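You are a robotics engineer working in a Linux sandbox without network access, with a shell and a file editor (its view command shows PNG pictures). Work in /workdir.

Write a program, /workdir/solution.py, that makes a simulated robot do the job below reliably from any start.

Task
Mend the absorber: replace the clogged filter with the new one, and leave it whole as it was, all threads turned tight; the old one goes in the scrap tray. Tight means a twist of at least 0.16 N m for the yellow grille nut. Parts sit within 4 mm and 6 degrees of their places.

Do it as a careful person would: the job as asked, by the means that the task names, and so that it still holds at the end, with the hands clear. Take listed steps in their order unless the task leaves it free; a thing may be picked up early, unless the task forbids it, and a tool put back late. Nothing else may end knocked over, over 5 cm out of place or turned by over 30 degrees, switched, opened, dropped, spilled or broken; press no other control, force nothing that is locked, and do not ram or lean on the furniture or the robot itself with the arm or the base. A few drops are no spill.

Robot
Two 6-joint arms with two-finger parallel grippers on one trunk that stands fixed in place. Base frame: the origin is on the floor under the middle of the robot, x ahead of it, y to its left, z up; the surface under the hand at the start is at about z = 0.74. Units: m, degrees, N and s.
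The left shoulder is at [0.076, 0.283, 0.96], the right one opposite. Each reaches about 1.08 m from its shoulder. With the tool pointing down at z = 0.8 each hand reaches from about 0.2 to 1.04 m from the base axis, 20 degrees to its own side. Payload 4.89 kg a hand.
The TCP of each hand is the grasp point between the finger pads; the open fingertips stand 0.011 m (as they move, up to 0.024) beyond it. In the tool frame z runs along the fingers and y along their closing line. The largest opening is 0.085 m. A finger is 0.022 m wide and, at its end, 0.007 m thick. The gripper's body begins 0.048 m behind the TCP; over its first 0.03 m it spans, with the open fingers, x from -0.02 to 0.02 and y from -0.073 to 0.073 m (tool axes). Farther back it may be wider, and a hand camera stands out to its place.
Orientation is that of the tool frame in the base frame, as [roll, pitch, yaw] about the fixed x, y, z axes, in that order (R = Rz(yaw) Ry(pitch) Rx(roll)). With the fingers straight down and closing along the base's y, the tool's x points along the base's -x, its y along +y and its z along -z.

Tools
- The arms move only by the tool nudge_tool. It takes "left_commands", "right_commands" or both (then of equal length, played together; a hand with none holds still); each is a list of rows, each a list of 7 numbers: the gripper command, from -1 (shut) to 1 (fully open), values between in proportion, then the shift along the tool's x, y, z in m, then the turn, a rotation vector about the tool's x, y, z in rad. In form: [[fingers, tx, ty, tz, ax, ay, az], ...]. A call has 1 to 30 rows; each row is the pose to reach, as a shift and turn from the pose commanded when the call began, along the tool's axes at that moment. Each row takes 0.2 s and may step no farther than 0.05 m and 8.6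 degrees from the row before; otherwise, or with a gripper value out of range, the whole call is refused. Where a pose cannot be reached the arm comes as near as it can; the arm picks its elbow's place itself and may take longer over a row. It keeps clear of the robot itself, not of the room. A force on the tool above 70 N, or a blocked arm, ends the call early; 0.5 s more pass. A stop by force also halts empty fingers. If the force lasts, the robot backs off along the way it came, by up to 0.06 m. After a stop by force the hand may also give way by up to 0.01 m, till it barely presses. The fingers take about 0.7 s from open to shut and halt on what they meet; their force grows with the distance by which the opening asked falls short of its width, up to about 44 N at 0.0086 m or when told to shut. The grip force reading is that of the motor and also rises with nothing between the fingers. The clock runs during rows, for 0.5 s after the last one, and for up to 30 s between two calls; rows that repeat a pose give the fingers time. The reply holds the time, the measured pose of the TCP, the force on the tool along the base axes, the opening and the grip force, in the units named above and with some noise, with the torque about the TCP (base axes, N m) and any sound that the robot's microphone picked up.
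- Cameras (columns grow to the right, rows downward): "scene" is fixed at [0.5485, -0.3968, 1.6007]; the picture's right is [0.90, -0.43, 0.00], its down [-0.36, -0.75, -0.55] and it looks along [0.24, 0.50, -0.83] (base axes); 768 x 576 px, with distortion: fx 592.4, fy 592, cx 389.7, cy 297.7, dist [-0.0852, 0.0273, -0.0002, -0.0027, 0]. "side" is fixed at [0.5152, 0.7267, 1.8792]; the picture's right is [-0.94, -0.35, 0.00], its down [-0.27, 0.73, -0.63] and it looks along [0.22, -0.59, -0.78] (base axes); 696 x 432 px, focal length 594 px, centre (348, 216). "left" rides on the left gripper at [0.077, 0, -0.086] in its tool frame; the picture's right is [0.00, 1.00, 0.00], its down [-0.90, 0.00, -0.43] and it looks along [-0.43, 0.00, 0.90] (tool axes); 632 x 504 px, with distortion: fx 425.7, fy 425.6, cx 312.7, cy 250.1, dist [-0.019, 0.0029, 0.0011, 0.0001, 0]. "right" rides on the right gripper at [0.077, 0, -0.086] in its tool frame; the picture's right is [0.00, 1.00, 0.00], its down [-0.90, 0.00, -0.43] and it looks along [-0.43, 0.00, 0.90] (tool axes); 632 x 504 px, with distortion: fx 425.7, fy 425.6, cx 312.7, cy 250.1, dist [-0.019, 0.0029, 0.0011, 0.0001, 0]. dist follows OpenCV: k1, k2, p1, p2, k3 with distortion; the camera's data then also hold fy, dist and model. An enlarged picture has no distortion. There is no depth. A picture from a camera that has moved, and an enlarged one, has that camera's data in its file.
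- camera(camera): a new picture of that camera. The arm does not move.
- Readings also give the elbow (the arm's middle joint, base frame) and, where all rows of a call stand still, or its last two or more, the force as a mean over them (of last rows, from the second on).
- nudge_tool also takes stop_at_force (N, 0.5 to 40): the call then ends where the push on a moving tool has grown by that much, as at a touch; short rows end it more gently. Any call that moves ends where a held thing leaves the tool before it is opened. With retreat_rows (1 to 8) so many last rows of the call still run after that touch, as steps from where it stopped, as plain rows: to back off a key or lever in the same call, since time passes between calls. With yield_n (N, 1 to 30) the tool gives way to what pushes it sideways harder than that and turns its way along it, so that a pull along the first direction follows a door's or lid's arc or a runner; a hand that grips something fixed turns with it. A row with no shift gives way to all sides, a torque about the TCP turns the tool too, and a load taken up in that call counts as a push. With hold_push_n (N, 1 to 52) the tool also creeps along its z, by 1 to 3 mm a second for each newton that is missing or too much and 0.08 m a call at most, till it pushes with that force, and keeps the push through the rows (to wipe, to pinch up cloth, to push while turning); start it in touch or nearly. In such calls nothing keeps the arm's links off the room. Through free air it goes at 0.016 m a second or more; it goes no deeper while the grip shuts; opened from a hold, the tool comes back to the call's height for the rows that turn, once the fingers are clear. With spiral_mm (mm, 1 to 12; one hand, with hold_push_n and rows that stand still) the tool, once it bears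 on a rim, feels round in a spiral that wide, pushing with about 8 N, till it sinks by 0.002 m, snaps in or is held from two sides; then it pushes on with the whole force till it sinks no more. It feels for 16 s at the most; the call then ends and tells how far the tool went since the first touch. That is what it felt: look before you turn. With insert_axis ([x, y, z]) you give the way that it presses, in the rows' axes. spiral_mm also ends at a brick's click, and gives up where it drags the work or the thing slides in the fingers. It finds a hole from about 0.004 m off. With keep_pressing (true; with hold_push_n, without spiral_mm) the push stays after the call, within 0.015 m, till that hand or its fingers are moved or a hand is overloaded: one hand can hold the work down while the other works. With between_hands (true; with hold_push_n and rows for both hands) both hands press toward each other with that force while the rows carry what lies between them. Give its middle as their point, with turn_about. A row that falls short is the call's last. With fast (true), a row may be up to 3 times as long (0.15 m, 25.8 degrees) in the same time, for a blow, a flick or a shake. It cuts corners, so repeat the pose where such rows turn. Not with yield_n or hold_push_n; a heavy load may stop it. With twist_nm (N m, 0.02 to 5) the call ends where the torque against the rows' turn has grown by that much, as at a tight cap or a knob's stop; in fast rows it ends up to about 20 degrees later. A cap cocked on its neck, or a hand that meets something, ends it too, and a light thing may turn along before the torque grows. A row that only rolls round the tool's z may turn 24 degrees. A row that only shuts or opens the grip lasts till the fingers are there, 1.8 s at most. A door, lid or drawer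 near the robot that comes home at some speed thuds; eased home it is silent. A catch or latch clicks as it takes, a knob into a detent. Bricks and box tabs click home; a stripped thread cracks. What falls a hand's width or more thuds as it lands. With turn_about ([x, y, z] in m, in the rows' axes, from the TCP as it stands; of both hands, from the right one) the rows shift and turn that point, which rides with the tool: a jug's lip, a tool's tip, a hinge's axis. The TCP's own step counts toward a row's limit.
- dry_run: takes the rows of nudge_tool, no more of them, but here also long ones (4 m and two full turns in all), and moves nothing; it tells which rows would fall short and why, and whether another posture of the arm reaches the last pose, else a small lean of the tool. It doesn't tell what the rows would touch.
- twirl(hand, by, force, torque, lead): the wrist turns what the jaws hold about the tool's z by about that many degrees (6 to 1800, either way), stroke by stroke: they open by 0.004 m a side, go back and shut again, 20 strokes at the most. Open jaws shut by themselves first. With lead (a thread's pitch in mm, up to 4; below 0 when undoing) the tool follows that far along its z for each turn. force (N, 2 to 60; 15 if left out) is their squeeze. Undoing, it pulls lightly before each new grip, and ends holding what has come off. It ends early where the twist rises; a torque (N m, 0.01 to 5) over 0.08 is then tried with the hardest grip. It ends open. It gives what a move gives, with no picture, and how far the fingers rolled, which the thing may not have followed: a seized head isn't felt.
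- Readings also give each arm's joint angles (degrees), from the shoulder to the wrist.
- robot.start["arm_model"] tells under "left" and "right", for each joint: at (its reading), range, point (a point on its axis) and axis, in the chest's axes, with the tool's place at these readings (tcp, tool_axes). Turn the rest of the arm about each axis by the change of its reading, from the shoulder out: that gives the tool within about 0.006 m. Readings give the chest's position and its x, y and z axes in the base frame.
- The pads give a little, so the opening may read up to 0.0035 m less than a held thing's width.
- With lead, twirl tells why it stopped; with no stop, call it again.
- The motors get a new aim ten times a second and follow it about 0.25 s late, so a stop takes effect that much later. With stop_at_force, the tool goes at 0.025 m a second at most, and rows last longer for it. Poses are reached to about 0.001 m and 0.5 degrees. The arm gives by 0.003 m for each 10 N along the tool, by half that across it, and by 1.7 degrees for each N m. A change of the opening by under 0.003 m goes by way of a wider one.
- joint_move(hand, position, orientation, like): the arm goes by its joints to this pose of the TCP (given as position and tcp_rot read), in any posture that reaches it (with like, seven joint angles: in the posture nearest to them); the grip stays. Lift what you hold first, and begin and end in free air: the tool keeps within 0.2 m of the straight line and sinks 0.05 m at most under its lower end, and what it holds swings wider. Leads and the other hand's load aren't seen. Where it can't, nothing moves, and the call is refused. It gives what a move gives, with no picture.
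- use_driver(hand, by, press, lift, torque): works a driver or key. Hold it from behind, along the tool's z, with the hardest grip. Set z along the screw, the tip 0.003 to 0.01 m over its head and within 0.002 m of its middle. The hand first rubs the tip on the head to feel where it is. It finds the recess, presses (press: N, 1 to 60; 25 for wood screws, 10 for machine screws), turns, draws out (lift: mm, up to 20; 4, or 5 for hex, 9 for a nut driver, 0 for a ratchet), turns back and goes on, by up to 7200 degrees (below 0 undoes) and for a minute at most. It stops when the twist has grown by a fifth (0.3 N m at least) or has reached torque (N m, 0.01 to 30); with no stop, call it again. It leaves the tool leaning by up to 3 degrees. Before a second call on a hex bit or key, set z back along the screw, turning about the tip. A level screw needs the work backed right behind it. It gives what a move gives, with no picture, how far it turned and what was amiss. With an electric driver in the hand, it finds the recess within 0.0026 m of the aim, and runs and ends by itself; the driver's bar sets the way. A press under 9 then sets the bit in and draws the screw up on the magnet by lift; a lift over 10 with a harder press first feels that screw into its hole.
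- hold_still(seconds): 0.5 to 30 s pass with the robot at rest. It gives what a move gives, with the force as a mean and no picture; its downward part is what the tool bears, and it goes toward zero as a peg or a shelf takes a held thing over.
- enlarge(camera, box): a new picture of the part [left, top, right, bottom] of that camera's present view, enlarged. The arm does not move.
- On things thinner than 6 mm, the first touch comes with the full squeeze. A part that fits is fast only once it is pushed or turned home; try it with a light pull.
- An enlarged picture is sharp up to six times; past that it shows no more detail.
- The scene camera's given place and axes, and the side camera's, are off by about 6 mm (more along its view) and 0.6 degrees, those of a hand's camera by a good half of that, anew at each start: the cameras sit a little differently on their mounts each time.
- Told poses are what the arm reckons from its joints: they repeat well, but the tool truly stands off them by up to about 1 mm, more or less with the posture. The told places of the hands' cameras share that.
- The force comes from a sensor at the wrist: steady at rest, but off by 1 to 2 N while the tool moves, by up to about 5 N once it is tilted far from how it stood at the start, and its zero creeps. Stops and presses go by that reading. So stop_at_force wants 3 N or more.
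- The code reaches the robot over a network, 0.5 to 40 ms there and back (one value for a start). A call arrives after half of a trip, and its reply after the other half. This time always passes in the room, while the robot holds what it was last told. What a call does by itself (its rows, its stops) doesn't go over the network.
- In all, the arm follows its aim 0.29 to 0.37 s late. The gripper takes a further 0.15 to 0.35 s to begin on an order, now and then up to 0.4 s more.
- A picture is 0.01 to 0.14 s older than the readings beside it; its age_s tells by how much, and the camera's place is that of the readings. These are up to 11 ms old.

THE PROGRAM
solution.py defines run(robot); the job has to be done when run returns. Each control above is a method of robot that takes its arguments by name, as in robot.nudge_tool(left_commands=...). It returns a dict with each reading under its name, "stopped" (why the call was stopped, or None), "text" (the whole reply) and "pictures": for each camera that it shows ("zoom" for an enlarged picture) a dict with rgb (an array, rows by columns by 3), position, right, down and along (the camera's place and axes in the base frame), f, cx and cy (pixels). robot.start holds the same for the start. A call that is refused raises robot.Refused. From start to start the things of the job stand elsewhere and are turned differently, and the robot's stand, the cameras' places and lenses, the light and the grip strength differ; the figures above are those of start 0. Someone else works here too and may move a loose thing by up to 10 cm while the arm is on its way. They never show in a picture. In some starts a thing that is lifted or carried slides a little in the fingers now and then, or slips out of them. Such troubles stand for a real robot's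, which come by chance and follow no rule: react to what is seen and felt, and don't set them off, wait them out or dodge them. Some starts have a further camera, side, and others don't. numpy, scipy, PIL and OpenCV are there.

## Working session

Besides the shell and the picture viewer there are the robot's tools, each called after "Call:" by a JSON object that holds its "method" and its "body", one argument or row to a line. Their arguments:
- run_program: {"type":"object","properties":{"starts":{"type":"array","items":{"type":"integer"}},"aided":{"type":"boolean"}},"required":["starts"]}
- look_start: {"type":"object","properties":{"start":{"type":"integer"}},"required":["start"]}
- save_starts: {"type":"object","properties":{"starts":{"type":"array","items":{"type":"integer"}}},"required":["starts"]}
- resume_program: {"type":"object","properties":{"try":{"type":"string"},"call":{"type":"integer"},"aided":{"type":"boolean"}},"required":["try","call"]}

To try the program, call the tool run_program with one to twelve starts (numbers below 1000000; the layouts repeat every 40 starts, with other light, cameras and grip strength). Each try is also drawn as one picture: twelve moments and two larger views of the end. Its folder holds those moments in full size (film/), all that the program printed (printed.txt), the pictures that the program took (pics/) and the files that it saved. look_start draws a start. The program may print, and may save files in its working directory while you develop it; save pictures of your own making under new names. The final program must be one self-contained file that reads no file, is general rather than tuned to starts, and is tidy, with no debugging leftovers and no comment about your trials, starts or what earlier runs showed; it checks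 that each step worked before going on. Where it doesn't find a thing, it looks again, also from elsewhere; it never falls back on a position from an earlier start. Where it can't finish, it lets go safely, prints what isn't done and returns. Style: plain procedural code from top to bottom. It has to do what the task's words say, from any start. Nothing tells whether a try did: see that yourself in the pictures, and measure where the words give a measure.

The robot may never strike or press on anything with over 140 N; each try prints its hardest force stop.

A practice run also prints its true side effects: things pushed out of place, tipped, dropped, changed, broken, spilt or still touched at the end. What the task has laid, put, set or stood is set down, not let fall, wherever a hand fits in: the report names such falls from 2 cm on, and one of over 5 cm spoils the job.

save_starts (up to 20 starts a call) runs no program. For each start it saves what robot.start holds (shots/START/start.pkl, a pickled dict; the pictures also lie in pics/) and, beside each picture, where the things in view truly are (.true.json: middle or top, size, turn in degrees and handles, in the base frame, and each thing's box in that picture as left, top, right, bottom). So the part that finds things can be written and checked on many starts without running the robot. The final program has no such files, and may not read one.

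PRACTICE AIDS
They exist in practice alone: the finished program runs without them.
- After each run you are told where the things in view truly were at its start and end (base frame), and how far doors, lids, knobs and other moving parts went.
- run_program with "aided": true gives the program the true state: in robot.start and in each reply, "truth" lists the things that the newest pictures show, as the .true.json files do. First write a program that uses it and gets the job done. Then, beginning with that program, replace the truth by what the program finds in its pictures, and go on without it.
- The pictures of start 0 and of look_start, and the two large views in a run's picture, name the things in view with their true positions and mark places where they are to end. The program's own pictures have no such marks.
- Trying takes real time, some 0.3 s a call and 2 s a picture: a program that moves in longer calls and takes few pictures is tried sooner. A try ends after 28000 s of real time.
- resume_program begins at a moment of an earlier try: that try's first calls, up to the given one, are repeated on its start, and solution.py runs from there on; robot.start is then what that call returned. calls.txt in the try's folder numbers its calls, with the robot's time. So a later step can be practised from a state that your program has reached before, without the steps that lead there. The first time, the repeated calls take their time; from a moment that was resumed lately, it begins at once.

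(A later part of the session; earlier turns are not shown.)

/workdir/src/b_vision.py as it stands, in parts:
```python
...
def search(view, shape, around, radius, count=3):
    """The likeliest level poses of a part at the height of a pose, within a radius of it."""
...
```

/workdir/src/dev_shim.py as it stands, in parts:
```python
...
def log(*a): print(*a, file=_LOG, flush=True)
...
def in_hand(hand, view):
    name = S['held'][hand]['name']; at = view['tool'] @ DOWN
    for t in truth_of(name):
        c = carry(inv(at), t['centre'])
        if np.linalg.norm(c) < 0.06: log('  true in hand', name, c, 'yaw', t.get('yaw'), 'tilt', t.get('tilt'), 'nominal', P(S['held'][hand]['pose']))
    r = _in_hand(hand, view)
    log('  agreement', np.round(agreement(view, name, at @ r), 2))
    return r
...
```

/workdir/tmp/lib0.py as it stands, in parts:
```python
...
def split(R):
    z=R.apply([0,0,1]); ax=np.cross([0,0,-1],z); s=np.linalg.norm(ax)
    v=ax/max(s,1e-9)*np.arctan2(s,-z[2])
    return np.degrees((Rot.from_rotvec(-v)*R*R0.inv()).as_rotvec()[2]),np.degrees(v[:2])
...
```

```bash
cd /workdir; tail -qn1 runs/019_start*/log.txt; awk '/^> screw_on right nut/{f=1} f{print} /^> locate right nut/{if(f&&c++>0)exit}' runs/019_start0/log.txt | cut -c1-150 | head -75
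```

```text
real 2077.0114090442657 calls 398
real 2164.985184431076 calls 409
real 237.05172157287598 calls 48
real 2074.0361983776093 calls 391
real 1965.7711527347565 calls 404
real 2471.689831972122 calls 476
> screw_on right nut left
> start_thread right nut left
   273 t568 l n22 [0.7944 0.0542 0.8965] yaw 101.6 lean -0.0 0.2 F[-0.7, 0.4, -0.3] Tz0.01 w0.0275 q6 119  
   274 t570 l n7 [0.8190 0.0499 0.8920] yaw 133.3 lean 0.1 -0.2 F[-0.4, -0.1, 0.0] Tz0.02 w0.0275 q6 150  
   275 picture left
  true in hand right nut [-0.0012  0.0009 -0.017 ] yaw -121.0 tilt 3 nominal [0.0000 0.0000 -0.0097] yaw 30.0 lean 0.0 0.0
> in_hand left
< in_hand [0.0005 0.0001 -0.0097] yaw 30.0 lean 0.0 0.0
  agreement [0.79 0.78]
> find_stud right nut
< find_stud [0.8191 0.0486 0.8471] yaw 0.0 lean 0.0 0.0
   276 t571 l n4 [0.8193 0.0488 0.8709] yaw 133.2 lean 0.1 -0.2 F[-0.4, -0.1, -0.3] Tz0.02 w0.0275 q6 150  
   277 t572 l n3 [0.8193 0.0488 0.8709] yaw 133.2 lean 0.1 -0.2 F[-0.32, -0.01, -0.13] Tz0.01 w0.0275 q6 150  
   278 t574 l n3 [0.8193 0.0488 0.8709] yaw 133.2 lean 0.1 -0.2 F[-0.46, -0.01, -0.08] Tz0.02 w0.0275 q6 150  
   279 t575 l n7 [0.8201 0.0480 0.8623] yaw 133.2 lean -0.1 0.4 F[-0.5, 0.2, -0.8] Tz0.0 w0.0269 q6 150 {'stop_at_force': 4} STOP stopped in row 6 (le
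   280 t577 l n3 [0.8197 0.0476 0.8620] yaw 133.2 lean -0.2 0.5 F[0.06, 0.48, 0.02] Tz0.02 w0.0269 q6 150  
   281 t580 l n14 [0.8199 0.0484 0.8612] yaw -166.9 lean -0.0 0.1 F[0.4, -0.8, -3.2] Tz0.03 w0.0269 q6 -150 {'twist_nm': 0.1} 
   282 t581 l n3 [0.8199 0.0484 0.8612] yaw -166.9 lean -0.1 0.1 F[3.01, -1.94, -5.61] Tz0.0 w0.0269 q6 -150  
   283 t582 l n3 [0.8199 0.0485 0.8612] yaw -166.9 lean -0.1 0.1 F[2.99, -1.9, -5.56] Tz0.0 w0.0269 q6 -150  
< start_thread [0.8191 0.0486 0.8471] yaw 0.0 lean 0.0 0.0
   284 t584 l n3 [0.8199 0.0484 0.8612] yaw -166.9 lean -0.0 0.1 F[-0.37, 0.12, -0.44] Tz0.01 w0.0420 q6 -150  
   285 t588 l n14 [0.8186 0.0479 0.8626] yaw 133.1 lean -0.1 0.3 F[-0.4, 0.3, -0.3] Tz0.0 w0.0420 q6 150  
   286 t589 l n2 [0.8197 0.0485 0.8616] yaw 132.9 lean -0.1 0.4 F[-0.3, 0.2, -0.1] Tz0.02 w0.0416 q6 150  
   287 t591 l n3 [0.8193 0.0482 0.8617] yaw 132.9 lean 0.1 0.2 F[-0.91, -0.36, -0.15] Tz-0.01 w0.0273 q6 150  
   288 t592 l n3 [0.8193 0.0482 0.8617] yaw 133.0 lean 0.1 0.1 F[-0.54, -0.09, -0.13] Tz0.01 w0.0273 q6 150  
   289 t596 l n14 [0.8195 0.0483 0.8606] yaw -167.1 lean 0.0 0.3 F[-0.3, 0.5, -0.3] Tz0.04 w0.0273 q6 -150 {'twist_nm': 0.1} 
   290 t597 l n3 [0.8195 0.0483 0.8606] yaw -167.0 lean 0.0 0.3 F[-0.19, 0.43, -0.34] Tz0.01 w0.0420 q6 -150  
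   291 t601 l n14 [0.8186 0.0484 0.8617] yaw 133.1 lean 0.1 -0.1 F[-0.5, -0.1, -0.2] Tz0.0 w0.0420 q6 150  
   292 t602 l n2 [0.8200 0.0486 0.8609] yaw 132.9 lean 0.1 -0.1 F[0.1, 0.2, -0.4] Tz0.01 w0.0420 q6 150  
   293 t604 l n3 [0.8197 0.0482 0.8610] yaw 132.9 lean -0.1 0.0 F[-0.76, -0.32, -0.25] Tz-0.01 w0.0273 q6 150  
   294 t605 l n3 [0.8197 0.0482 0.8609] yaw 132.9 lean -0.1 -0.1 F[-1.78, -1.87, 1.05] Tz0.0 w0.0273 q6 150  
   295 t609 l n14 [0.8195 0.0483 0.8599] yaw -167.2 lean -0.0 0.1 F[-1.7, -2.6, -0.4] Tz0.04 w0.0273 q6 -150 {'twist_nm': 0.1} 
   296 t611 l n3 [0.8195 0.0483 0.8599] yaw -167.2 lean -0.0 0.1 F[-0.59, -0.41, -0.54] Tz0.0 w0.0420 q6 -150  
   297 t614 l n14 [0.8191 0.0492 0.8600] yaw 133.4 lean -0.1 0.1 F[0.2, 0.2, -0.3] Tz0.01 w0.0420 q6 150  
   298 t615 l n2 [0.8192 0.0477 0.8609] yaw 133.2 lean -0.1 0.1 F[-0.5, 0.3, -0.5] Tz0.01 w0.0420 q6 150  
   299 t617 l n3 [0.8196 0.0480 0.8610] yaw 133.0 lean -0.1 0.1 F[0.64, 1.14, -0.06] Tz0.01 w0.0273 q6 150  
   300 t618 l n3 [0.8195 0.0480 0.8610] yaw 133.0 lean -0.2 0.1 F[3.27, -0.12, 1.48] Tz-0.01 w0.0273 q6 150  
   301 t622 l n14 [0.8194 0.0482 0.8601] yaw -167.4 lean -0.2 -0.1 F[4.8, -1.5, 0.3] Tz0.04 w0.0273 q6 -150 {'twist_nm': 0.1} 
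   302 t624 l n3 [0.8194 0.0482 0.8601] yaw -167.6 lean -0.2 -0.1 F[-0.08, 0.33, -0.27] Tz0.0 w0.0420 q6 -151  
   303 t628 l n14 [0.8177 0.0482 0.8605] yaw 133.5 lean 0.1 0.4 F[-0.4, 0.1, -0.2] Tz0.02 w0.0420 q6 150  
   304 t629 l n2 [0.8198 0.0485 0.8587] yaw 133.4 lean -0.1 -0.1 F[-0.4, 0.3, 0.2] Tz0.02 w0.0420 q6 150  
   305 t630 l n3 [0.8194 0.0482 0.8589] yaw 133.1 lean -0.1 -0.1 F[-1.63, -0.65, -0.09] Tz0.03 w0.0269 q6 150  
   306 t632 l n3 [0.8194 0.0482 0.8589] yaw 133.1 lean -0.1 -0.1 F[-2.32, -1.2, -0.26] Tz0.03 w0.0269 q6 150  
   307 t635 l n14 [0.8199 0.0482 0.8583] yaw -166.9 lean 0.0 -0.1 F[0.5, -1.1, -0.1] Tz0.04 w0.0269 q6 -150 {'twist_nm': 0.1} 
   308 t637 l n3 [0.8199 0.0482 0.8583] yaw -166.9 lean 0.0 -0.1 F[-0.52, -0.18, 0.08] Tz0.02 w0.0420 q6 -150  
   309 t640 l n14 [0.8189 0.0483 0.8585] yaw 133.4 lean -0.1 -0.2 F[-0.7, -0.2, -0.4] Tz0.01 w0.0420 q6 150  
   310 t641 l n2 [0.8189 0.0483 0.8584] yaw 132.8 lean -0.1 -0.2 F[-0.4, 0.2, -0.5] Tz0.01 w0.0420 q6 150  
   311 t643 l n3 [0.8191 0.0484 0.8585] yaw 132.8 lean -0.0 -0.3 F[-0.01, 0.47, -0.13] Tz0.0 w0.0269 q6 150  
   312 t644 l n3 [0.8191 0.0484 0.8585] yaw 132.8 lean -0.2 -0.3 F[0.38, 0.82, 0.01] Tz-0.01 w0.0269 q6 150  
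   313 t650 l n14 [0.8192 0.0482 0.8576] yaw -167.1 lean 0.1 0.1 F[-1.1, 0.0, -0.3] Tz0.02 w0.0269 q6 -150 {'twist_nm': 0.1} 
   314 t651 l n3 [0.8192 0.0482 0.8576] yaw -167.1 lean 0.1 0.1 F[-0.65, 0.04, -0.31] Tz0.02 w0.0420 q6 -150  
   315 t655 l n14 [0.8184 0.0488 0.8576] yaw 133.1 lean 0.0 -0.0 F[-0.4, 0.3, -0.3] Tz0.01 w0.0420 q6 150  
   316 t656 l n2 [0.8196 0.0485 0.8583] yaw 132.9 lean 0.0 -0.0 F[-0.6, 0.0, -0.7] Tz0.02 w0.0420 q6 150  
   317 t658 l n3 [0.8194 0.0484 0.8584] yaw 132.9 lean 0.0 -0.0 F[-0.99, -0.3, -0.25] Tz0.0 w0.0269 q6 150  
   318 t659 l n3 [0.8194 0.0484 0.8584] yaw 132.9 lean 0.0 -0.0 F[-1.33, -0.38, -0.3] Tz0.02 w0.0269 q6 150  
   319 t662 l n14 [0.8195 0.0481 0.8578] yaw -143.2 lean -0.0 0.0 F[-1.2, -0.5, 0.1] Tz-0.09 w0.0269 q6 -126 {'twist_nm': 0.1} STOP stopped in row 14 
> tighten left 0.02
   320 t663 l n1 [0.8195 0.0481 0.8578] yaw -147.5 lean 0.0 0.0 F[-1.2, 1.8, 0.6] Tz0.15 w0.0269 q6 -130  
   321 t664 l n1 [0.8195 0.0481 0.8578] yaw -152.5 lean -0.0 0.1 F[-0.5, -1.6, -0.5] Tz0.18 w0.0269 q6 -136  
   322 t665 l n1 [0.8195 0.0481 0.8578] yaw -157.4 lean -0.0 0.1 F[0.6, -0.6, -0.7] Tz0.25 w0.0269 q6 -140  
   323 t666 l n1 [0.8195 0.0481 0.8578] yaw -162.5 lean -0.0 0.1 F[-0.3, 0.8, 0.1] Tz0.29 w0.0269 q6 -146  
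   324 t666 l n1 [0.8195 0.0481 0.8577] yaw -164.2 lean 0.1 0.1 F[-0.4, 0.2, 0.1] Tz0.32 w0.0269 q6 -147  
   325 t667 l n1 [0.8195 0.0481 0.8577] yaw -166.3 lean -0.0 0.1 F[-0.7, -0.9, -0.1] Tz0.34 w0.0273 q6 -149  
< tighten True
   326 t669 l n3 [0.8195 0.0481 0.8577] yaw -166.9 lean 0.1 0.1 F[-0.57, -0.05, -0.44] Tz0.01 w0.0460 q6 -150  
   327 t671 l n5 [0.8190 0.0482 0.8876] yaw -166.9 lean 0.1 0.1 F[-0.9, 0.0, -0.8] Tz0.01 w0.0460 q6 -150  
> in_place right nut housing
> locate right nut
   328 t676 l n22 [0.8194 0.0485 0.9645] yaw -7.8 lean -0.1 -0.3 F[-0.5, 0.0, -0.5] Tz-0.01 w0.0848 q6 9  
   329 t677 l n2 [0.8186 0.0490 0.9672] yaw -0.1 lean 0.0 0.2 F[-0.6, -0.1, -0.6] Tz0.0 w0.0848 q6 17  
   330 picture left
  recognise right nut r 0.12 [0.8188 0.0489 0.8471] yaw 0.0 lean 0.0 0.0 [1. 1.] T[0.688, 0.16, 0.76] yaw 70.0 tilt 0 T[0.819, 0.047, 0.839] yaw -61.0
< locate [0.8188 0.0489 0.8471] yaw 0.0 lean 0.0 0.0
< in_place True
> bring left nut housing
```

```bash
cd /workdir && grep -v "^   [0-9]* picture" runs/019_start17/log.txt | cut -c1-130 | sed -n '28,50p'; grep -h residuals runs/019_start*/log.txt
```

```text
  recognise grille r 0.03 [0.9219 0.2198 0.8235] yaw -0.0 lean 0.1 -0.1 [0.87 1.  ] T[0.92, 0.22, 0.837] yaw -90.0 tilt 0 0.5s
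  recognise grille r 0.03 [0.9220 0.2196 0.8239] yaw -0.0 lean 0.0 0.3 [0.85 1.  ] T[0.92, 0.22, 0.837] yaw -90.0 tilt 0 0.7s
< solve_mount [0.9219 0.2197 0.8316] yaw -0.1 lean 0.0 0.0
  residuals [0.56, 0.42, 0.5, 0.49] [0.89, 0.91, 0.91, 0.88]
   20 t45 l n16 [0.4997 0.4492 1.0506] yaw 0.0 lean 0.1 -0.1 F[-0.2, -0.4, 0.0] Tz0.02 w0.0000 q6 -22  
   21 t50 r n16 [0.7424 0.0847 1.0315] yaw 29.6 lean 0.0 0.1 F[-0.1, 0.1, 0.0] Tz-0.01 w0.0852 q6 -2  
   23 t51 r n4 [0.7690 0.1061 0.9316] yaw 29.0 lean 0.1 -0.3 F[0.1, 0.1, 0.3] Tz0.02 w0.0852 q6 -1  
   25 t55 r n13 [0.7694 0.1075 0.9327] yaw -60.4 lean -0.4 0.1 F[0.2, -0.2, -0.3] Tz-0.01 w0.0852 q6 88  
   27 t60 r n22 [0.7686 0.1066 0.9308] yaw 111.6 lean 0.3 0.1 F[0.0, 0.1, -0.1] Tz0.0 w0.0852 q6 -84  
   28 t61 r n2 [0.7696 0.1062 0.9318] yaw 119.2 lean 0.2 -0.3 F[-0.3, 0.0, 0.0] Tz0.01 w0.0852 q6 -91  
> solve_mount right
  recognise grille r 0.03 [0.9215 0.2188 0.8304] yaw 0.2 lean -0.0 0.1 [0.73 0.97] T[0.92, 0.22, 0.837] yaw -90.0 tilt 0 2.6s
  recognise grille r 0.03 [0.9214 0.2191 0.8315] yaw 0.3 lean 0.2 0.3 [0.76 0.54] T[0.92, 0.22, 0.837] yaw -90.0 tilt 0 2.8s
  recognise grille r 0.03 None  T[0.92, 0.22, 0.837] yaw -90.0 tilt 0 1.8s
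  recognise grille r 0.03 None  T[0.92, 0.22, 0.837] yaw -90.0 tilt 0 3.9s
! solve_mount the right camera's pictures of the grille do not agree
   30 t71 r n10 [0.7417 0.0860 1.0318] yaw 54.5 lean -0.0 0.1 F[-0.3, 0.0, 0.0] Tz0.0 w0.0852 q6 -27  
   32 t73 r n4 [0.7690 0.1065 0.9308] yaw 54.6 lean -0.0 0.1 F[-0.3, -0.2, -0.4] Tz0.03 w0.0852 q6 -27  
   34 t76 r n13 [0.7691 0.1062 0.9318] yaw -35.7 lean 0.0 -0.0 F[0.0, -0.3, 0.2] Tz0.02 w0.0852 q6 64  
   36 t81 r n22 [0.7694 0.1060 0.9317] yaw 136.6 lean 0.1 0.1 F[0.0, 0.1, -0.1] Tz0.01 w0.0852 q6 -109  
   37 t82 r n2 [0.7694 0.1060 0.9317] yaw 144.3 lean 0.1 0.1 F[-0.1, 0.3, -0.3] Tz0.0 w0.0852 q6 -116  
> solve_mount right
  recognise grille r 0.03 [0.9232 0.2187 0.8301] yaw 0.2 lean 0.3 -0.1 [0.74 0.84] T[0.92, 0.22, 0.837] yaw -90.0 tilt 0 1.7s
  residuals [0.46, 0.34, 0.57, 0.47] [0.9, 0.89, 0.88, 0.89]
  residuals [0.46, 0.33, 0.57, 0.46] [0.9, 0.89, 0.88, 0.88]
  residuals [0.54, 0.6, 0.54, 0.55] [0.87, 0.84, 0.83, 0.94]
  residuals [0.5, 0.36, 0.59, 0.5] [0.91, 0.91, 0.88, 0.88]
  residuals [0.5, 0.36, 0.59, 0.5] [0.91, 0.91, 0.88, 0.88]
  residuals [0.63, 0.5, 0.61, 0.61] [0.87, 0.84, 0.87, 0.85]
  residuals [0.55, 0.43, 0.49, 0.5] [0.89, 0.91, 0.91, 0.87]
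  residuals [0.56, 0.42, 0.5, 0.49] [0.89, 0.91, 0.91, 0.88]
  residuals [0.54, 0.37, 0.6, 0.51] [0.91, 0.9, 0.89, 0.86]
  residuals [0.54, 0.37, 0.6, 0.51] [0.91, 0.9, 0.89, 0.87]
  residuals [0.65, 0.58, 0.4, 0.5] [0.83, 0.87, 0.88, 0.91]
  residuals [0.47, 0.45, 0.61, 0.48] [0.9, 0.92, 0.88, 0.88]
  residuals [0.48, 0.45, 0.61, 0.48] [0.9, 0.92, 0.88, 0.88]
  residuals [0.46, 0.48, 0.55, 0.44] [0.89, 0.91, 0.86, 0.88]
  residuals [0.38, 0.36, 0.5, 0.48] [0.9, 0.89, 0.92, 0.88]
  residuals [0.39, 0.36, 0.51, 0.48] [0.9, 0.89, 0.92, 0.88]
  residuals [0.61, 0.54, 0.33, 0.55] [0.82, 0.77, 0.88, 0.89]
```

View /workdir/runs/019_start4/film.png

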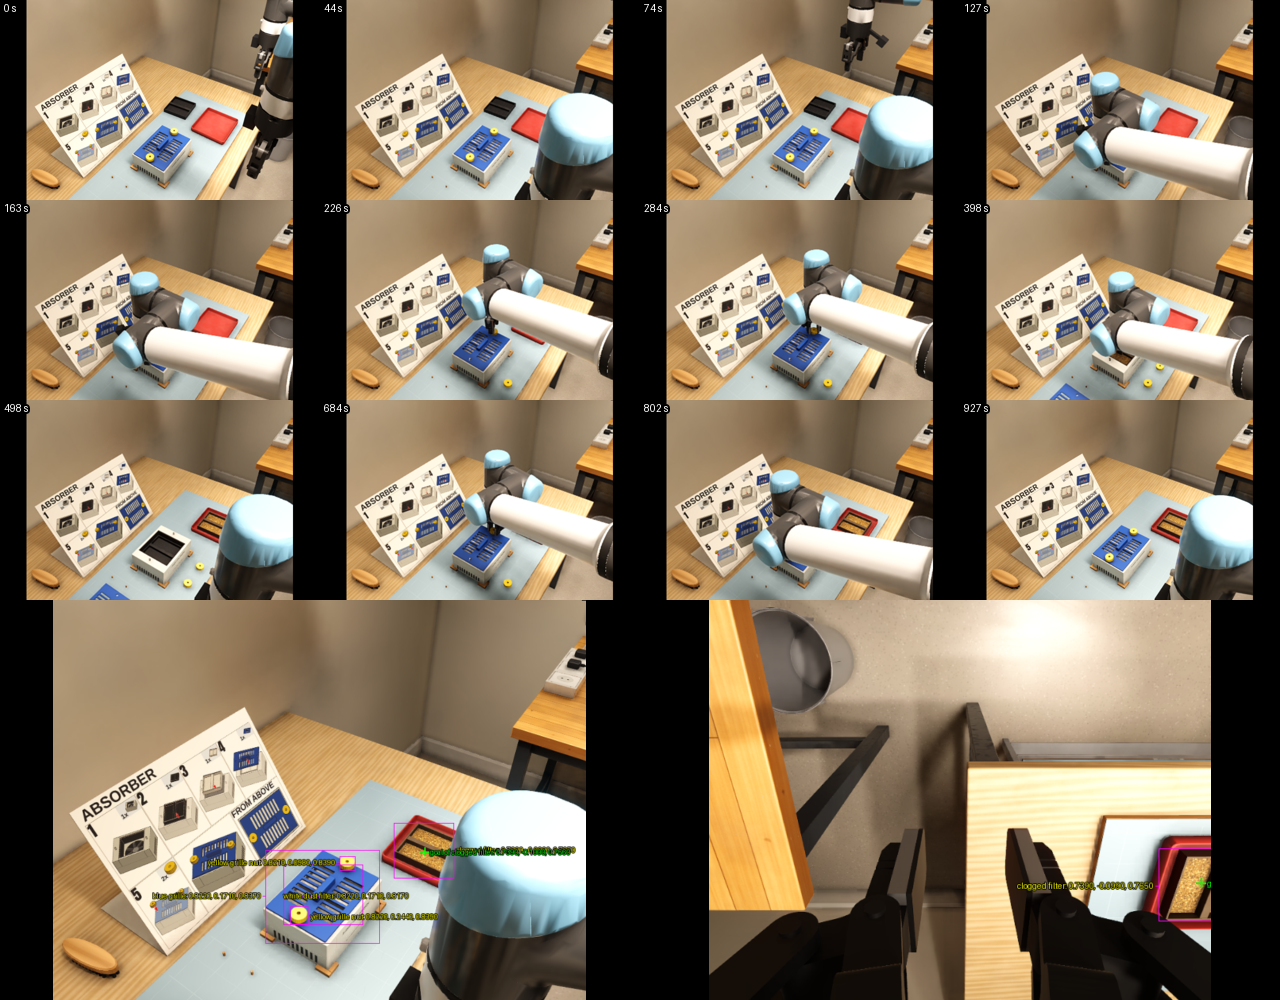

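```bash
cd /workdir && cat > tmp/dig.py <<'E'
import sys,re,glob
for d in sorted(sum([glob.glob('runs/'+a) for a in sys.argv[1:]],[]),key=lambda d:(d[:8],int(d.split('start')[1]))):
    L=open(d+'/log.txt').read().split('\n'); out=[]; cur=None; n=0; prev=''
    for i,l in enumerate(L):
        m=re.match(r'   (\d+) ',l)
        if m: n=int(m.group(1))
        if l.startswith('snapshot'):
            if cur: cur[1]=n-cur[1]
            w=l.split(); cur=[' '.join(w[2:]).replace(' filter','').replace('housing','H').replace('left ','L').replace('right ','R'),n,'@%d'%n]; out.append(cur)
        if not cur: 
            if l.startswith('!'): print('   ',l[:150])
            continue
        if l.startswith('  plan'):
            m=re.search(r"\('(\w)\w+', '\[(\S+) (\S+) \S+ yaw (\S+) lean (\S+) (\S+)', (\S+),",l)
            cur.append('noplan' if not m else m.group(1)+('wall' if m.group(7)=='0.003' else '')+('/%d'%round((float(m.group(5))**2+float(m.group(6))**2)**.5) if abs(float(m.group(5)))+abs(float(m.group(6)))>1 else ''))
        if l.startswith('  true in hand'): nom=[float(x) for x in re.search(r'nominal \[(.*?)\]',l).group(1).split()]
        if l.startswith('  nominal'): nom=[float(x) for x in re.search(r'nominal \[(.*?)\]',l).group(1).split()]
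        if l.startswith('< in_hand'):
            p=[float(x) for x in re.search(r'\[(.*?)\]',l).group(1).split()]
            cur.append('(%.1f,%.1f,%.1f|%s)'%(*[1e3*(a-b) for a,b in zip(p,nom)],L[i+1].split('[')[1].split()[0]))
        if l.startswith('  recognise'):
            m=re.search(r'lean \S+ \S+ \[(\S+)',l)
            if not m: cur.append('NONE')
            elif float(m.group(1))<0.8: cur.append('low%s:%s'%(l.split()[1],m.group(1)))
        if l.startswith('< tighten True'): cur.append('T'+re.search(r'Tz(\S+)',L[i-1]).group(1))
        if l.startswith('< tighten False'): cur.append('Tx')
        if l.startswith('!') and l.split(' ',2)[2]!=prev: cur.append('!!%d '%n+l[2:90]); prev=l.split(' ',2)[2]
        if l.startswith('< in_place False'): cur.append('!!notinplace')
        if 'STOP' in l and 'touch' not in l and 'twist' not in l: cur.append('stop%d:'%n+l.split('STOP')[1][20:70])
        if 'Traceback' in l: cur.append('CRASH')
    if cur: cur[1]=n-cur[1]
    print(d[5:],' ; '.join('%s %s n%d %s'%(c[0],c[2],c[1],' '.join(c[3:])) for c in out))
E
python tmp/dig.py '019*'; sed -i "s/    r = _in_hand(hand, view)/    log('  nominal', P(S['held'][hand]['pose']))\n    r = _in_hand(hand, view)/" src/dev_shim.py
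```

```text
019_start0 Lnut mat @41 n53 (-1.0,0.4,0.0|0.85) ; Rnut mat @94 n51 (-0.9,0.4,0.0|0.92) ; grille mat @145 n13 l (-0.2,0.3,-0.1|1.) ; dust mat @158 n13 l (-0.4,0.4,-0.3|0.91) ; clogged tray @171 n19 l (-1.6,0.3,0.2|0.98) ; new H @190 n22 r/5 (-0.2,0.1,1.0|0.92) ; dust H @212 n33 l (-1.1,0.4,2.6|0.65) (0.8,-0.1,-2.5|0.82) ; grille H @245 n19 l (-0.4,0.4,-0.1|0.95) ; Rnut H @264 n66 l (0.5,0.1,0.0|0.79) T0.34 ; Lnut H @330 n68 l (-0.7,0.3,0.0|1.) T0.33
019_start1 Lnut mat @41 n53 (-2.5,-1.4,0.0|0.98) ; Rnut mat @94 n52 (-1.7,-1.4,0.0|0.86) ; grille mat @146 n13 l (-2.2,-1.4,0.3|1.) ; dust mat @159 n13 l (-0.4,-1.3,0.7|0.87) ; clogged tray @172 n21 r (-1.2,-0.8,0.3|0.93) ; new H @193 n22 r (-0.6,-0.3,0.9|0.96) ; dust H @215 n35 l (-3.1,-1.3,0.0|0.73) (2.8,0.0,0.0|0.91) ; grille H @250 n27 l (-2.6,-1.3,0.3|0.97) ; Rnut H @277 n66 l (-0.3,-1.0,0.0|0.83) T0.32 ; Lnut H @343 n66 l (1.4,-1.2,0.0|0.91) T0.33
019_start3 Lnut mat @39 n52 (-2.8,0.6,0.0|0.92) ; Rnut mat @91 n51 (-1.9,-0.6,0.0|0.79) ; grille mat @142 n14 l (-0.2,0.6,0.2|1.) ; dust mat @156 n13 l (0.3,0.6,-0.4|0.87) ; clogged tray @169 n22 r/5 (3.0,-0.6,-0.4|0.83) ; new H @191 n21 r/5 (0.1,-0.3,0.0|0.95) ; dust H @212 n19 l (0.2,0.7,0.4|0.93) ; grille H @231 n33 l (-0.1,0.7,-0.1|0.94) (0.1,0.0,0.0|0.94) ; Rnut H @264 n70 r (-0.0,-0.6,0.0|1.) T0.31 ; Lnut H @334 n70 l (0.7,0.9,0.0|0.87) T0.34
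019_start4 Lnut mat @41 n53 (3.4,1.7,0.0|0.93) ; Rnut mat @94 n52 (3.8,1.7,0.0|0.77) ; grille mat @146 n13 l (0.1,1.8,0.5|0.98) ; dust mat @159 n13 l (0.5,1.7,0.6|0.93) ; clogged tray @172 n19 l (-2.0,1.6,0.6|0.92) lowclogged:0.78 ; new H @191 n48 r/15 (-0.6,1.1,0.1|0.93) (0.1,0.2,0.0|0.9) (-0.1,-0.2,0.1|0.94) ; dust H @239 n19 l (0.2,1.7,-0.1|0.92) ; grille H @258 n43 l (-0.1,1.8,0.7|0.95) (0.0,0.0,0.0|0.96) (0.0,-0.1,0.0|0.96) ; Rnut H @301 n93 l (-0.5,1.8,0.0|0.98) Tx T0.39 ; Lnut H @394 n82 l (-0.3,1.7,0.0|0.98) T0.38
    ! solve_mount the right camera's pictures of the grille do not agree
    ! solve_mount the right camera's pictures of the grille do not agree
    ! solve_mount the right camera's pictures of the grille do not agree
019_start17 
019_start29 Lnut mat @41 n52 (0.0,0.8,0.0|0.7) ; Rnut mat @93 n52 (-1.4,-0.4,0.0|0.74) ; grille mat @145 n14 l (-0.6,0.7,0.2|1.) ; dust mat @159 n13 l (-0.3,0.7,-4.5|0.92) ; clogged tray @172 n21 r/10 (-0.2,-0.5,0.3|0.91) lowclogged:0.72 ; new H @193 n22 r/10 (-2.1,-0.1,-4.4|0.94) ; dust H @215 n19 l (-0.3,0.7,0.2|0.92) ; grille H @234 n19 l (-0.2,0.5,-4.1|0.94) ; Rnut H @253 n73 l (0.9,0.6,0.0|0.98) T0.42 ; Lnut H @326 n65 l (0.9,0.6,0.0|0.94) T0.33
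```

```bash
cd /workdir && cat build.sh && wc -l src/*.py && cat src/a_geom.py src/b_vision.py
```

```text
#!/bin/sh
cd /workdir
if [ "$1" = final ]; then cat src/[a-f]_*.py > solution.py; else cat src/[a-f]_*.py src/dev_shim.py > solution.py; fi
python -m pyflakes solution.py 2>/dev/null | head; python -c "import ast;ast.parse(open('/workdir/solution.py').read())"; wc -l solution.py
   94 src/a_geom.py
  244 src/b_vision.py
  158 src/c_arm.py
  167 src/d_find.py
   99 src/dev_shim.py
  142 src/e_plan.py
  359 src/f_hands.py
 1263 total
"""Replace the clogged filter of the fume absorber and put the absorber together again.

Poses are 4 x 4 matrices in the base frame. Every part has its origin in the middle of its top
face, z up; a filter's bar runs along its x, the grille's handle along its y. Parts are found by
fitting their edges to the hand cameras' pictures, and every grip, landing and thread is felt.
"""
from itertools import product

import cv2
import numpy as np
from scipy.optimize import least_squares
from scipy.spatial.transform import Rotation

inv = np.linalg.inv

# Sizes in m. Heights count from the top of the housing.
MAT = -0.075
TRAY_FLOOR = MAT + 0.004
POCKET_FLOOR = -0.037
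STUD_TOP = 0.0112
STUD_SPAN = 0.073
PLATE = 0.004
FILTER_HEIGHT = 0.018
NUT_HEIGHT = 0.016
HANDLE_HEIGHT = 0.016
PITCH = 0.001
HOUSING_ABOVE_TABLE = 0.087
TABLE = 0.74

TIGHT = 0.29  # N m, well above the 0.16 that is asked and below what the fingers can hold

S = {}  # what the program knows about the robot and the parts


class Trouble(Exception):
    """A step did not work out; the message says what was seen or felt."""


# ---------------------------------------------------------------- poses

def frame(x=0.0, y=0.0, z=0.0, yaw=0.0):
    c, s = np.cos(np.radians(yaw)), np.sin(np.radians(yaw))
    return np.array([[c, -s, 0, x], [s, c, 0, y], [0, 0, 1, z], [0, 0, 0, 1.0]])


def motion(shift=(0, 0, 0), turn=(0, 0, 0)):
    """A shift and a turn (rotation vector, degrees) as a matrix."""
    pose = frame(*shift)
    pose[:3, :3] = Rotation.from_rotvec(np.array(turn, float), degrees=True).as_matrix()
    return pose


DOWN = motion(turn=(0, 180, 0))


def carry(pose, points):
    return np.asarray(points) @ pose[:3, :3].T + pose[:3, 3]


def raised(pose, height):
    return frame(z=height) @ pose


def turned(pose, turn, pivot):
    """The pose turned about a point by a rotation vector in base axes."""
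    return motion(pivot, turn) @ frame(*-np.asarray(pivot)) @ pose


def wrap(angle, period=360.0):
    return (angle + period / 2) % period - period / 2


def lean_and_yaw(pose):
    """Split an orientation into a yaw and, after it, a lean about a level axis (degrees)."""
    up = pose[:3, 2]
    axis = np.cross([0, 0, 1], up)
    sine = np.linalg.norm(axis)
    lean = axis / max(sine, 1e-9) * np.degrees(np.arctan2(sine, up[2]))
    flat = motion(turn=-lean) @ pose
    return lean, np.degrees(np.arctan2(flat[1, 0], flat[0, 0]))


def yaw_of(pose):
    return lean_and_yaw(pose)[1]


def tilt_of(pose):
    return np.degrees(np.arccos(np.clip(pose[2, 2], -1, 1)))


def gap(a, b):
    """The level distance between two poses."""
    return np.linalg.norm(a[:2, 3] - b[:2, 3])


# ---------------------------------------------------------------- what the parts look like

def rim(x, y, half_x, half_y, step=0.003):
    """Samples along a rectangle, one row each: the point and the way out."""
    rows = []
    for nx, ny, out, half in ((1, 0, half_x, half_y), (-1, 0, half_x, half_y),
                              (0, 1, half_y, half_x), (0, -1, half_y, half_x)):
        count = max(1, round(2 * half / step) - 1)
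        for t in (np.arange(count) - (count - 1) / 2) * step:
            rows.append([x + nx * out + abs(ny) * t, y + ny * out + abs(nx) * t, 0, nx, ny, 0])
    return np.array(rows)


def ring(radius, count):
    angle = np.arange(count) * 2 * np.pi / count
    out = np.stack([np.cos(angle), np.sin(angle), 0 * angle], 1)
    return np.hstack([radius * out, out])


def hole(outline):
    return outline * [1, 1, 1, -1, -1, -1]


def edge(outline, sign, hidden=0.0, seen=0.0):
    """An outline with how it shows in a picture.

    sign is 1 where the part's colour channel falls on the way out, -1 where it rises, and half of
    that where it mostly does so. hidden and seen are the depth of the edge under the top where the
    camera does not see the wall and where it does; nan leaves it out there.
    """
    return np.hstack([outline, np.tile([sign, hidden, seen], (len(outline), 1))])


def pads(step):
    return hole(np.vstack([rim(0, y, 0.0521, 0.0232, step) for y in (-0.0289, 0.0289)]))


def black_filter(pad_sign):
    return [edge(rim(0, 0, 0.055, 0.055), -0.5, 0, FILTER_HEIGHT), edge(pads(0.004), pad_sign, 0, np.nan),
            edge(pads(0.004), 1, np.nan, 0), edge(pads(0.004), -1, np.nan, 0.011)]


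SLOTS = hole(np.vstack([rim(x, 0.012 * k, 0.02, 0.0035, 0.006) for x in (-0.031, 0.031) for k in range(-4, 5)]))
NUT = dict(channel="yellow", period=0, height=NUT_HEIGHT, half=(0.014, 0.014),
           edges=[edge(ring(0.0138, 48), 1, 0, 0.009), edge(hole(ring(0.0031, 20)), 1)])
FILTER = dict(period=180, height=FILTER_HEIGHT, half=(0.055, 0.055))
SHAPES = {
    "left nut": NUT,
    "right nut": NUT,
    "grille": dict(channel="blue", period=180, height=PLATE, half=(0.063, 0.085),
                   edges=[edge(rim(0, 0, 0.063, 0.085), 1, 0, PLATE), edge(SLOTS, 1, 0, np.nan)]),
    "dust filter": dict(FILTER, channel="white", edges=[edge(rim(0, 0, 0.0555, 0.0555, 0.002), 1), edge(pads(0.003), 1)]),
    "clogged filter": dict(FILTER, channel="black", edges=black_filter(-0.5)),
    "new filter": dict(FILTER, channel="black", edges=black_filter(0.5)),
    "tray": dict(channel="red", period=180, height=0.022, half=(0.075, 0.08), hollow=0.067,
                 edges=[edge(rim(0, 0, 0.075, 0.08), 1, 0.001, 0.01)]),
    "housing": dict(channel="white", period=180, height=-MAT, half=(0.068, 0.088), hollow=0.05,
                    edges=[edge(hole(rim(0, 0, 0.0597, 0.0597, 0.002)), 1)]),
    "stud": dict(channel="steel", period=0, half=(0.003, 0.003), edges=[edge(ring(0.002, 24), 1)]),
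}


def channel(view, name):
    """A picture of one quality, scaled so that the edges of the parts are steps of 0.1 to 1."""
    if name not in view:
        r, g, b = np.moveaxis(cv2.GaussianBlur(view["rgb"].astype(np.float32), (0, 0), 0.8), 2, 0)
        total = r + g + b + 60
        view["white"] = 1.5 * total / np.percentile(total, 90)
        view["steel"] = r / (np.percentile(r, 90) + 1)
        view["black"] = 0.7 * np.log(total - 20)
        view["blue"] = 3 * (b - r) / total
        view["brown"] = 3 * (np.minimum(r, g) - b) / total
        view["yellow"] = np.maximum(np.minimum(r, g) - b, 0) / 150
        view["red"] = 2 * (r - g) / total
    return view[name]


# ---------------------------------------------------------------- cameras

def eye_of(picture):
    eye = frame(*picture["position"])
    eye[:3, :3] = Rotation.from_matrix(np.array([picture[k] for k in ("right", "down", "along")]).T).as_matrix()
    return eye


def true_eye(view):
    return view["eye"] @ S["mount"].get(view["camera"], np.eye(4))


def project(view, points):
    local = carry(inv(true_eye(view)), points)
    depth = np.maximum(local[..., 2], 1e-3)
    x, y = np.clip(local[..., 0] / depth, -1.5, 1.5), np.clip(local[..., 1] / depth, -1.5, 1.5)
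    k1, k2, p1, p2, k3 = view.get("dist", np.zeros(5))
    r2 = x * x + y * y
    scale = 1 + r2 * (k1 + r2 * (k2 + r2 * k3))
    u = x * scale + 2 * p1 * x * y + p2 * (r2 + 2 * x * x)
    v = y * scale + 2 * p2 * x * y + p1 * (r2 + 2 * y * y)
    return np.stack([view["f"] * u + view["cx"], view.get("fy", view["f"]) * v + view["cy"]], -1)


def sample(image, pixels, border=cv2.BORDER_REPLICATE):
    pixels = pixels.astype(np.float32)
    return cv2.remap(image, pixels[..., 0], pixels[..., 1], cv2.INTER_LINEAR, borderMode=border)


def fingertip(opening):
    """How far the fingertips stand beyond the TCP at this opening."""
    return np.interp(opening, [0, 0.015, 0.03, 0.043, 0.06, 0.085], [0.0232, 0.0231, 0.0226, 0.0214, 0.0185, 0.011])


def hide(view, corners, margin=3):
    """Mark what lies behind a convex body as hidden."""
    outline = cv2.convexHull(project(view, corners).round().astype(np.int32))
    cv2.fillConvexPoly(view["clear"], outline, 0)
    cv2.polylines(view["clear"], [outline], True, 0, 2 * margin)


def make_view(picture, camera, opening=None):
    """A picture with its camera's pose and a mask of the pixels that the fingers leave clear."""
    view = dict(picture, camera=camera, eye=eye_of(picture))
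    view["clear"] = np.pad(np.ones(np.array(picture["rgb"].shape[:2]) - 6, np.float32), 3)
    if opening is not None:
        view["tool"] = view["eye"] @ inv(S["eye in tool"][camera])
        half, tip = opening / 2, fingertip(opening)
        links = [(0.011, [(half, tip), (half + 0.008, tip), (half, tip - 0.04), (half + 0.008, tip - 0.04)]),
                 (0.012, [(half + 0.004, tip - 0.007), (half + 0.014, tip - 0.007),
                          (half + 0.002, tip - 0.06), (half + 0.018, tip - 0.06)]),
                 (0.016, [(half + 0.002, tip - 0.036), (half + 0.032, tip - 0.036),
                          (0.002 + half / 3, -0.065), (0.07, -0.05)])]
        for side in (-1, 1):
            for width, outline in links:
                corners = [(x, side * y, z) for x in (-width, width) for y, z in outline]
                hide(view, carry(view["tool"], corners), 3 if camera in S["mount"] else 16)
    return view


# ---------------------------------------------------------------- fitting edges

STEADY = 2  # an edge's step has to be so many times its unevenness along the edge


def shown_edges(view, shape, pose):
    """The edge samples that show from where the camera is, each at the depth at which it shows."""
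    edges = np.vstack(SHAPES[shape]["edges"])
    facing = ((carry(inv(pose), true_eye(view)[:3, 3]) - edges[:, :3]) * edges[:, 3:6]).sum(1) > 0
    edges[:, 2] = -np.where(facing, edges[:, 8], edges[:, 7])
    return edges[~np.isnan(edges[:, 2])]


def match_edges(view, shape, pose, reach):
    """Seek the edge samples in view within so many pixels: points, pixels found, normals, weights."""
    edges = shown_edges(view, shape, pose)
    pixels = project(view, carry(pose, edges[:, :3]))
    seen = sample(view["clear"], pixels[None], cv2.BORDER_CONSTANT)[0] > 0.99
    edges, pixels = edges[seen], pixels[seen]
    if not seen.any():
        return edges[:, :3], pixels, pixels, np.zeros(0)
    along = project(view, carry(pose, edges[:, :3] + 1e-4 * np.cross(edges[:, 3:6], [0, 0, 1]))) - pixels
    along /= np.linalg.norm(along, axis=1, keepdims=True) + 1e-12
    normals = along[:, ::-1] * [1, -1] * np.sign(edges[:, 6:7])
    steps = np.arange(-reach - 1.0, reach + 1.01, 0.5)
    line = pixels[:, None] + steps[None, :, None] * normals[:, None]
    image = channel(view, SHAPES[shape]["channel"])
    spread = (-4, -2, 0, 2, 4) if SHAPES[shape]["period"] else (-1, 0, 1)
    profiles = np.array([sample(image, line + k * along[:, None]) for k in spread])
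    falls = profiles[..., :-2] - profiles[..., 2:]
    fall = np.where(np.abs(edges[:, 6:7]) < 1, np.abs(falls.mean(0)), falls.mean(0))
    fall *= sample(view["clear"], line[:, 1:-1]) > 0.99
    steps = steps[1:-1]
    peaks = (fall[:, 1:-1] >= fall[:, :-2]) & (fall[:, 1:-1] > fall[:, 2:]) & (fall > STEADY * falls.std(0))[:, 1:-1]
    merit = peaks * fall[:, 1:-1] / (1 + (steps[1:-1] / reach) ** 2)
    rows, best = np.arange(len(edges)), merit.argmax(1) + 1
    before, top, after = fall[rows, best - 1], fall[rows, best], fall[rows, best + 1]
    offset = steps[best] + 0.5 * np.clip(0.5 * (before - after) / np.minimum(before - 2 * top + after, -1e-9), -1, 1)
    weights = np.clip((top - 0.008) / 0.025, 0, 1) * (merit.max(1) > 0)
    return edges[:, :3], pixels + offset[:, None] * normals, normals, weights


def misfit(view, pose, match):
    points, found, normals, weights = match
    return ((project(view, carry(pose, points)) - found) * normals).sum(1) * weights


def agreement(view, shape, pose):
    """The share of the edge samples in view that lie on an edge, and the share that is in view."""
    slack = 0.9 + 0.0003 * view["f"] / np.linalg.norm(pose[:3, 3] - view["eye"][:3, 3])
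    match = match_edges(view, shape, pose, slack + 2)
    good = (match[3] > 0.2) & (np.abs(misfit(view, pose, match)) < slack * match[3])
    return good.sum() / max(len(good), 1), len(good) / len(shown_edges(view, shape, pose))


FLAT = (30, 30, 0, 0, 0, 30)  # how far a pose may give, in mm and degrees along the part's axes
LOOSE = (30, 30, 10, 10, 10, 30)


def nudged(pose, change):
    return pose @ motion(change[:3] * 1e-3, change[3:])


def fit(view, shape, pose, give=FLAT, reaches=(7, 5, 4, 2.5, 2.5)):
    """Draw a part's pose onto the edges in a picture."""
    give = np.array(give, float) * [1, 1, 1, 1, 1, SHAPES[shape]["period"] > 0]
    change = np.zeros(6)
    for reach in reaches:
        match = match_edges(view, shape, nudged(pose, change * give), reach)
        change = least_squares(lambda c: np.concatenate([misfit(view, nudged(pose, c * give), match), c]),
                               change, loss="cauchy", f_scale=reach / 4, x_scale=0.03, max_nfev=25).x
    return nudged(pose, change * give)


def search(view, shape, around, radius, count=3):
    """The likeliest level poses of a part at the height of a pose, within a radius of it."""
    cell = max(0.0015 if SHAPES[shape]["period"] else 0.001, radius / 200)
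    size = int(np.hypot(*SHAPES[shape]["half"]) / cell) + 2
    ticks = np.arange(-int(radius / cell) - size, int(radius / cell) + size + 1) * cell
    plane = np.stack(np.broadcast_arrays(ticks[:, None], ticks[None, :], 0.0), -1) + around[:3, 3]
    pixels = project(view, plane)
    image = cv2.GaussianBlur(sample(channel(view, SHAPES[shape]["channel"]), pixels), (0, 0), 0.8)
    clear = cv2.erode(sample(view["clear"], pixels, cv2.BORDER_CONSTANT), np.ones((3, 3))) > 0.99
    slopes = np.array(np.gradient(image))
    slopes *= clear / (np.hypot(*slopes) + 0.04)
    edges = np.vstack(SHAPES[shape]["edges"])
    edges = edges[np.nanmin(edges[:, 7:], axis=1) < 0.002]
    best, best_yaw = np.full(image.shape, -np.inf, np.float32), np.zeros(image.shape)
    for yaw in np.arange(0, max(SHAPES[shape]["period"], 1), 2.0):
        turn = frame(yaw=yaw)
        rows, columns = (carry(turn, edges[:, :3])[:, :2] / cell).round().astype(int).T + size
        score = 0
        for slope, fall in zip(slopes, (carry(turn, edges[:, 3:6])[:, :2] * np.sign(edges[:, 6:7])).T):
            kernel = np.zeros((2 * size + 1,) * 2, np.float32)
            np.add.at(kernel, (rows, columns), -fall)
            score = score + cv2.filter2D(slope, -1, kernel, borderType=cv2.BORDER_CONSTANT)
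        best_yaw[score > best] = yaw
        best = np.maximum(best, score)
    best[np.hypot(ticks[:, None], ticks[None, :]) > radius] = -np.inf
    poses = []
    while len(poses) < count and best.max() > 0:
        row, column = np.unravel_index(best.argmax(), best.shape)
        poses.append(frame(*plane[row, column], best_yaw[row, column]))
        best[max(row - 4, 0):row + 5, max(column - 4, 0):column + 5] = -np.inf
    return poses
```

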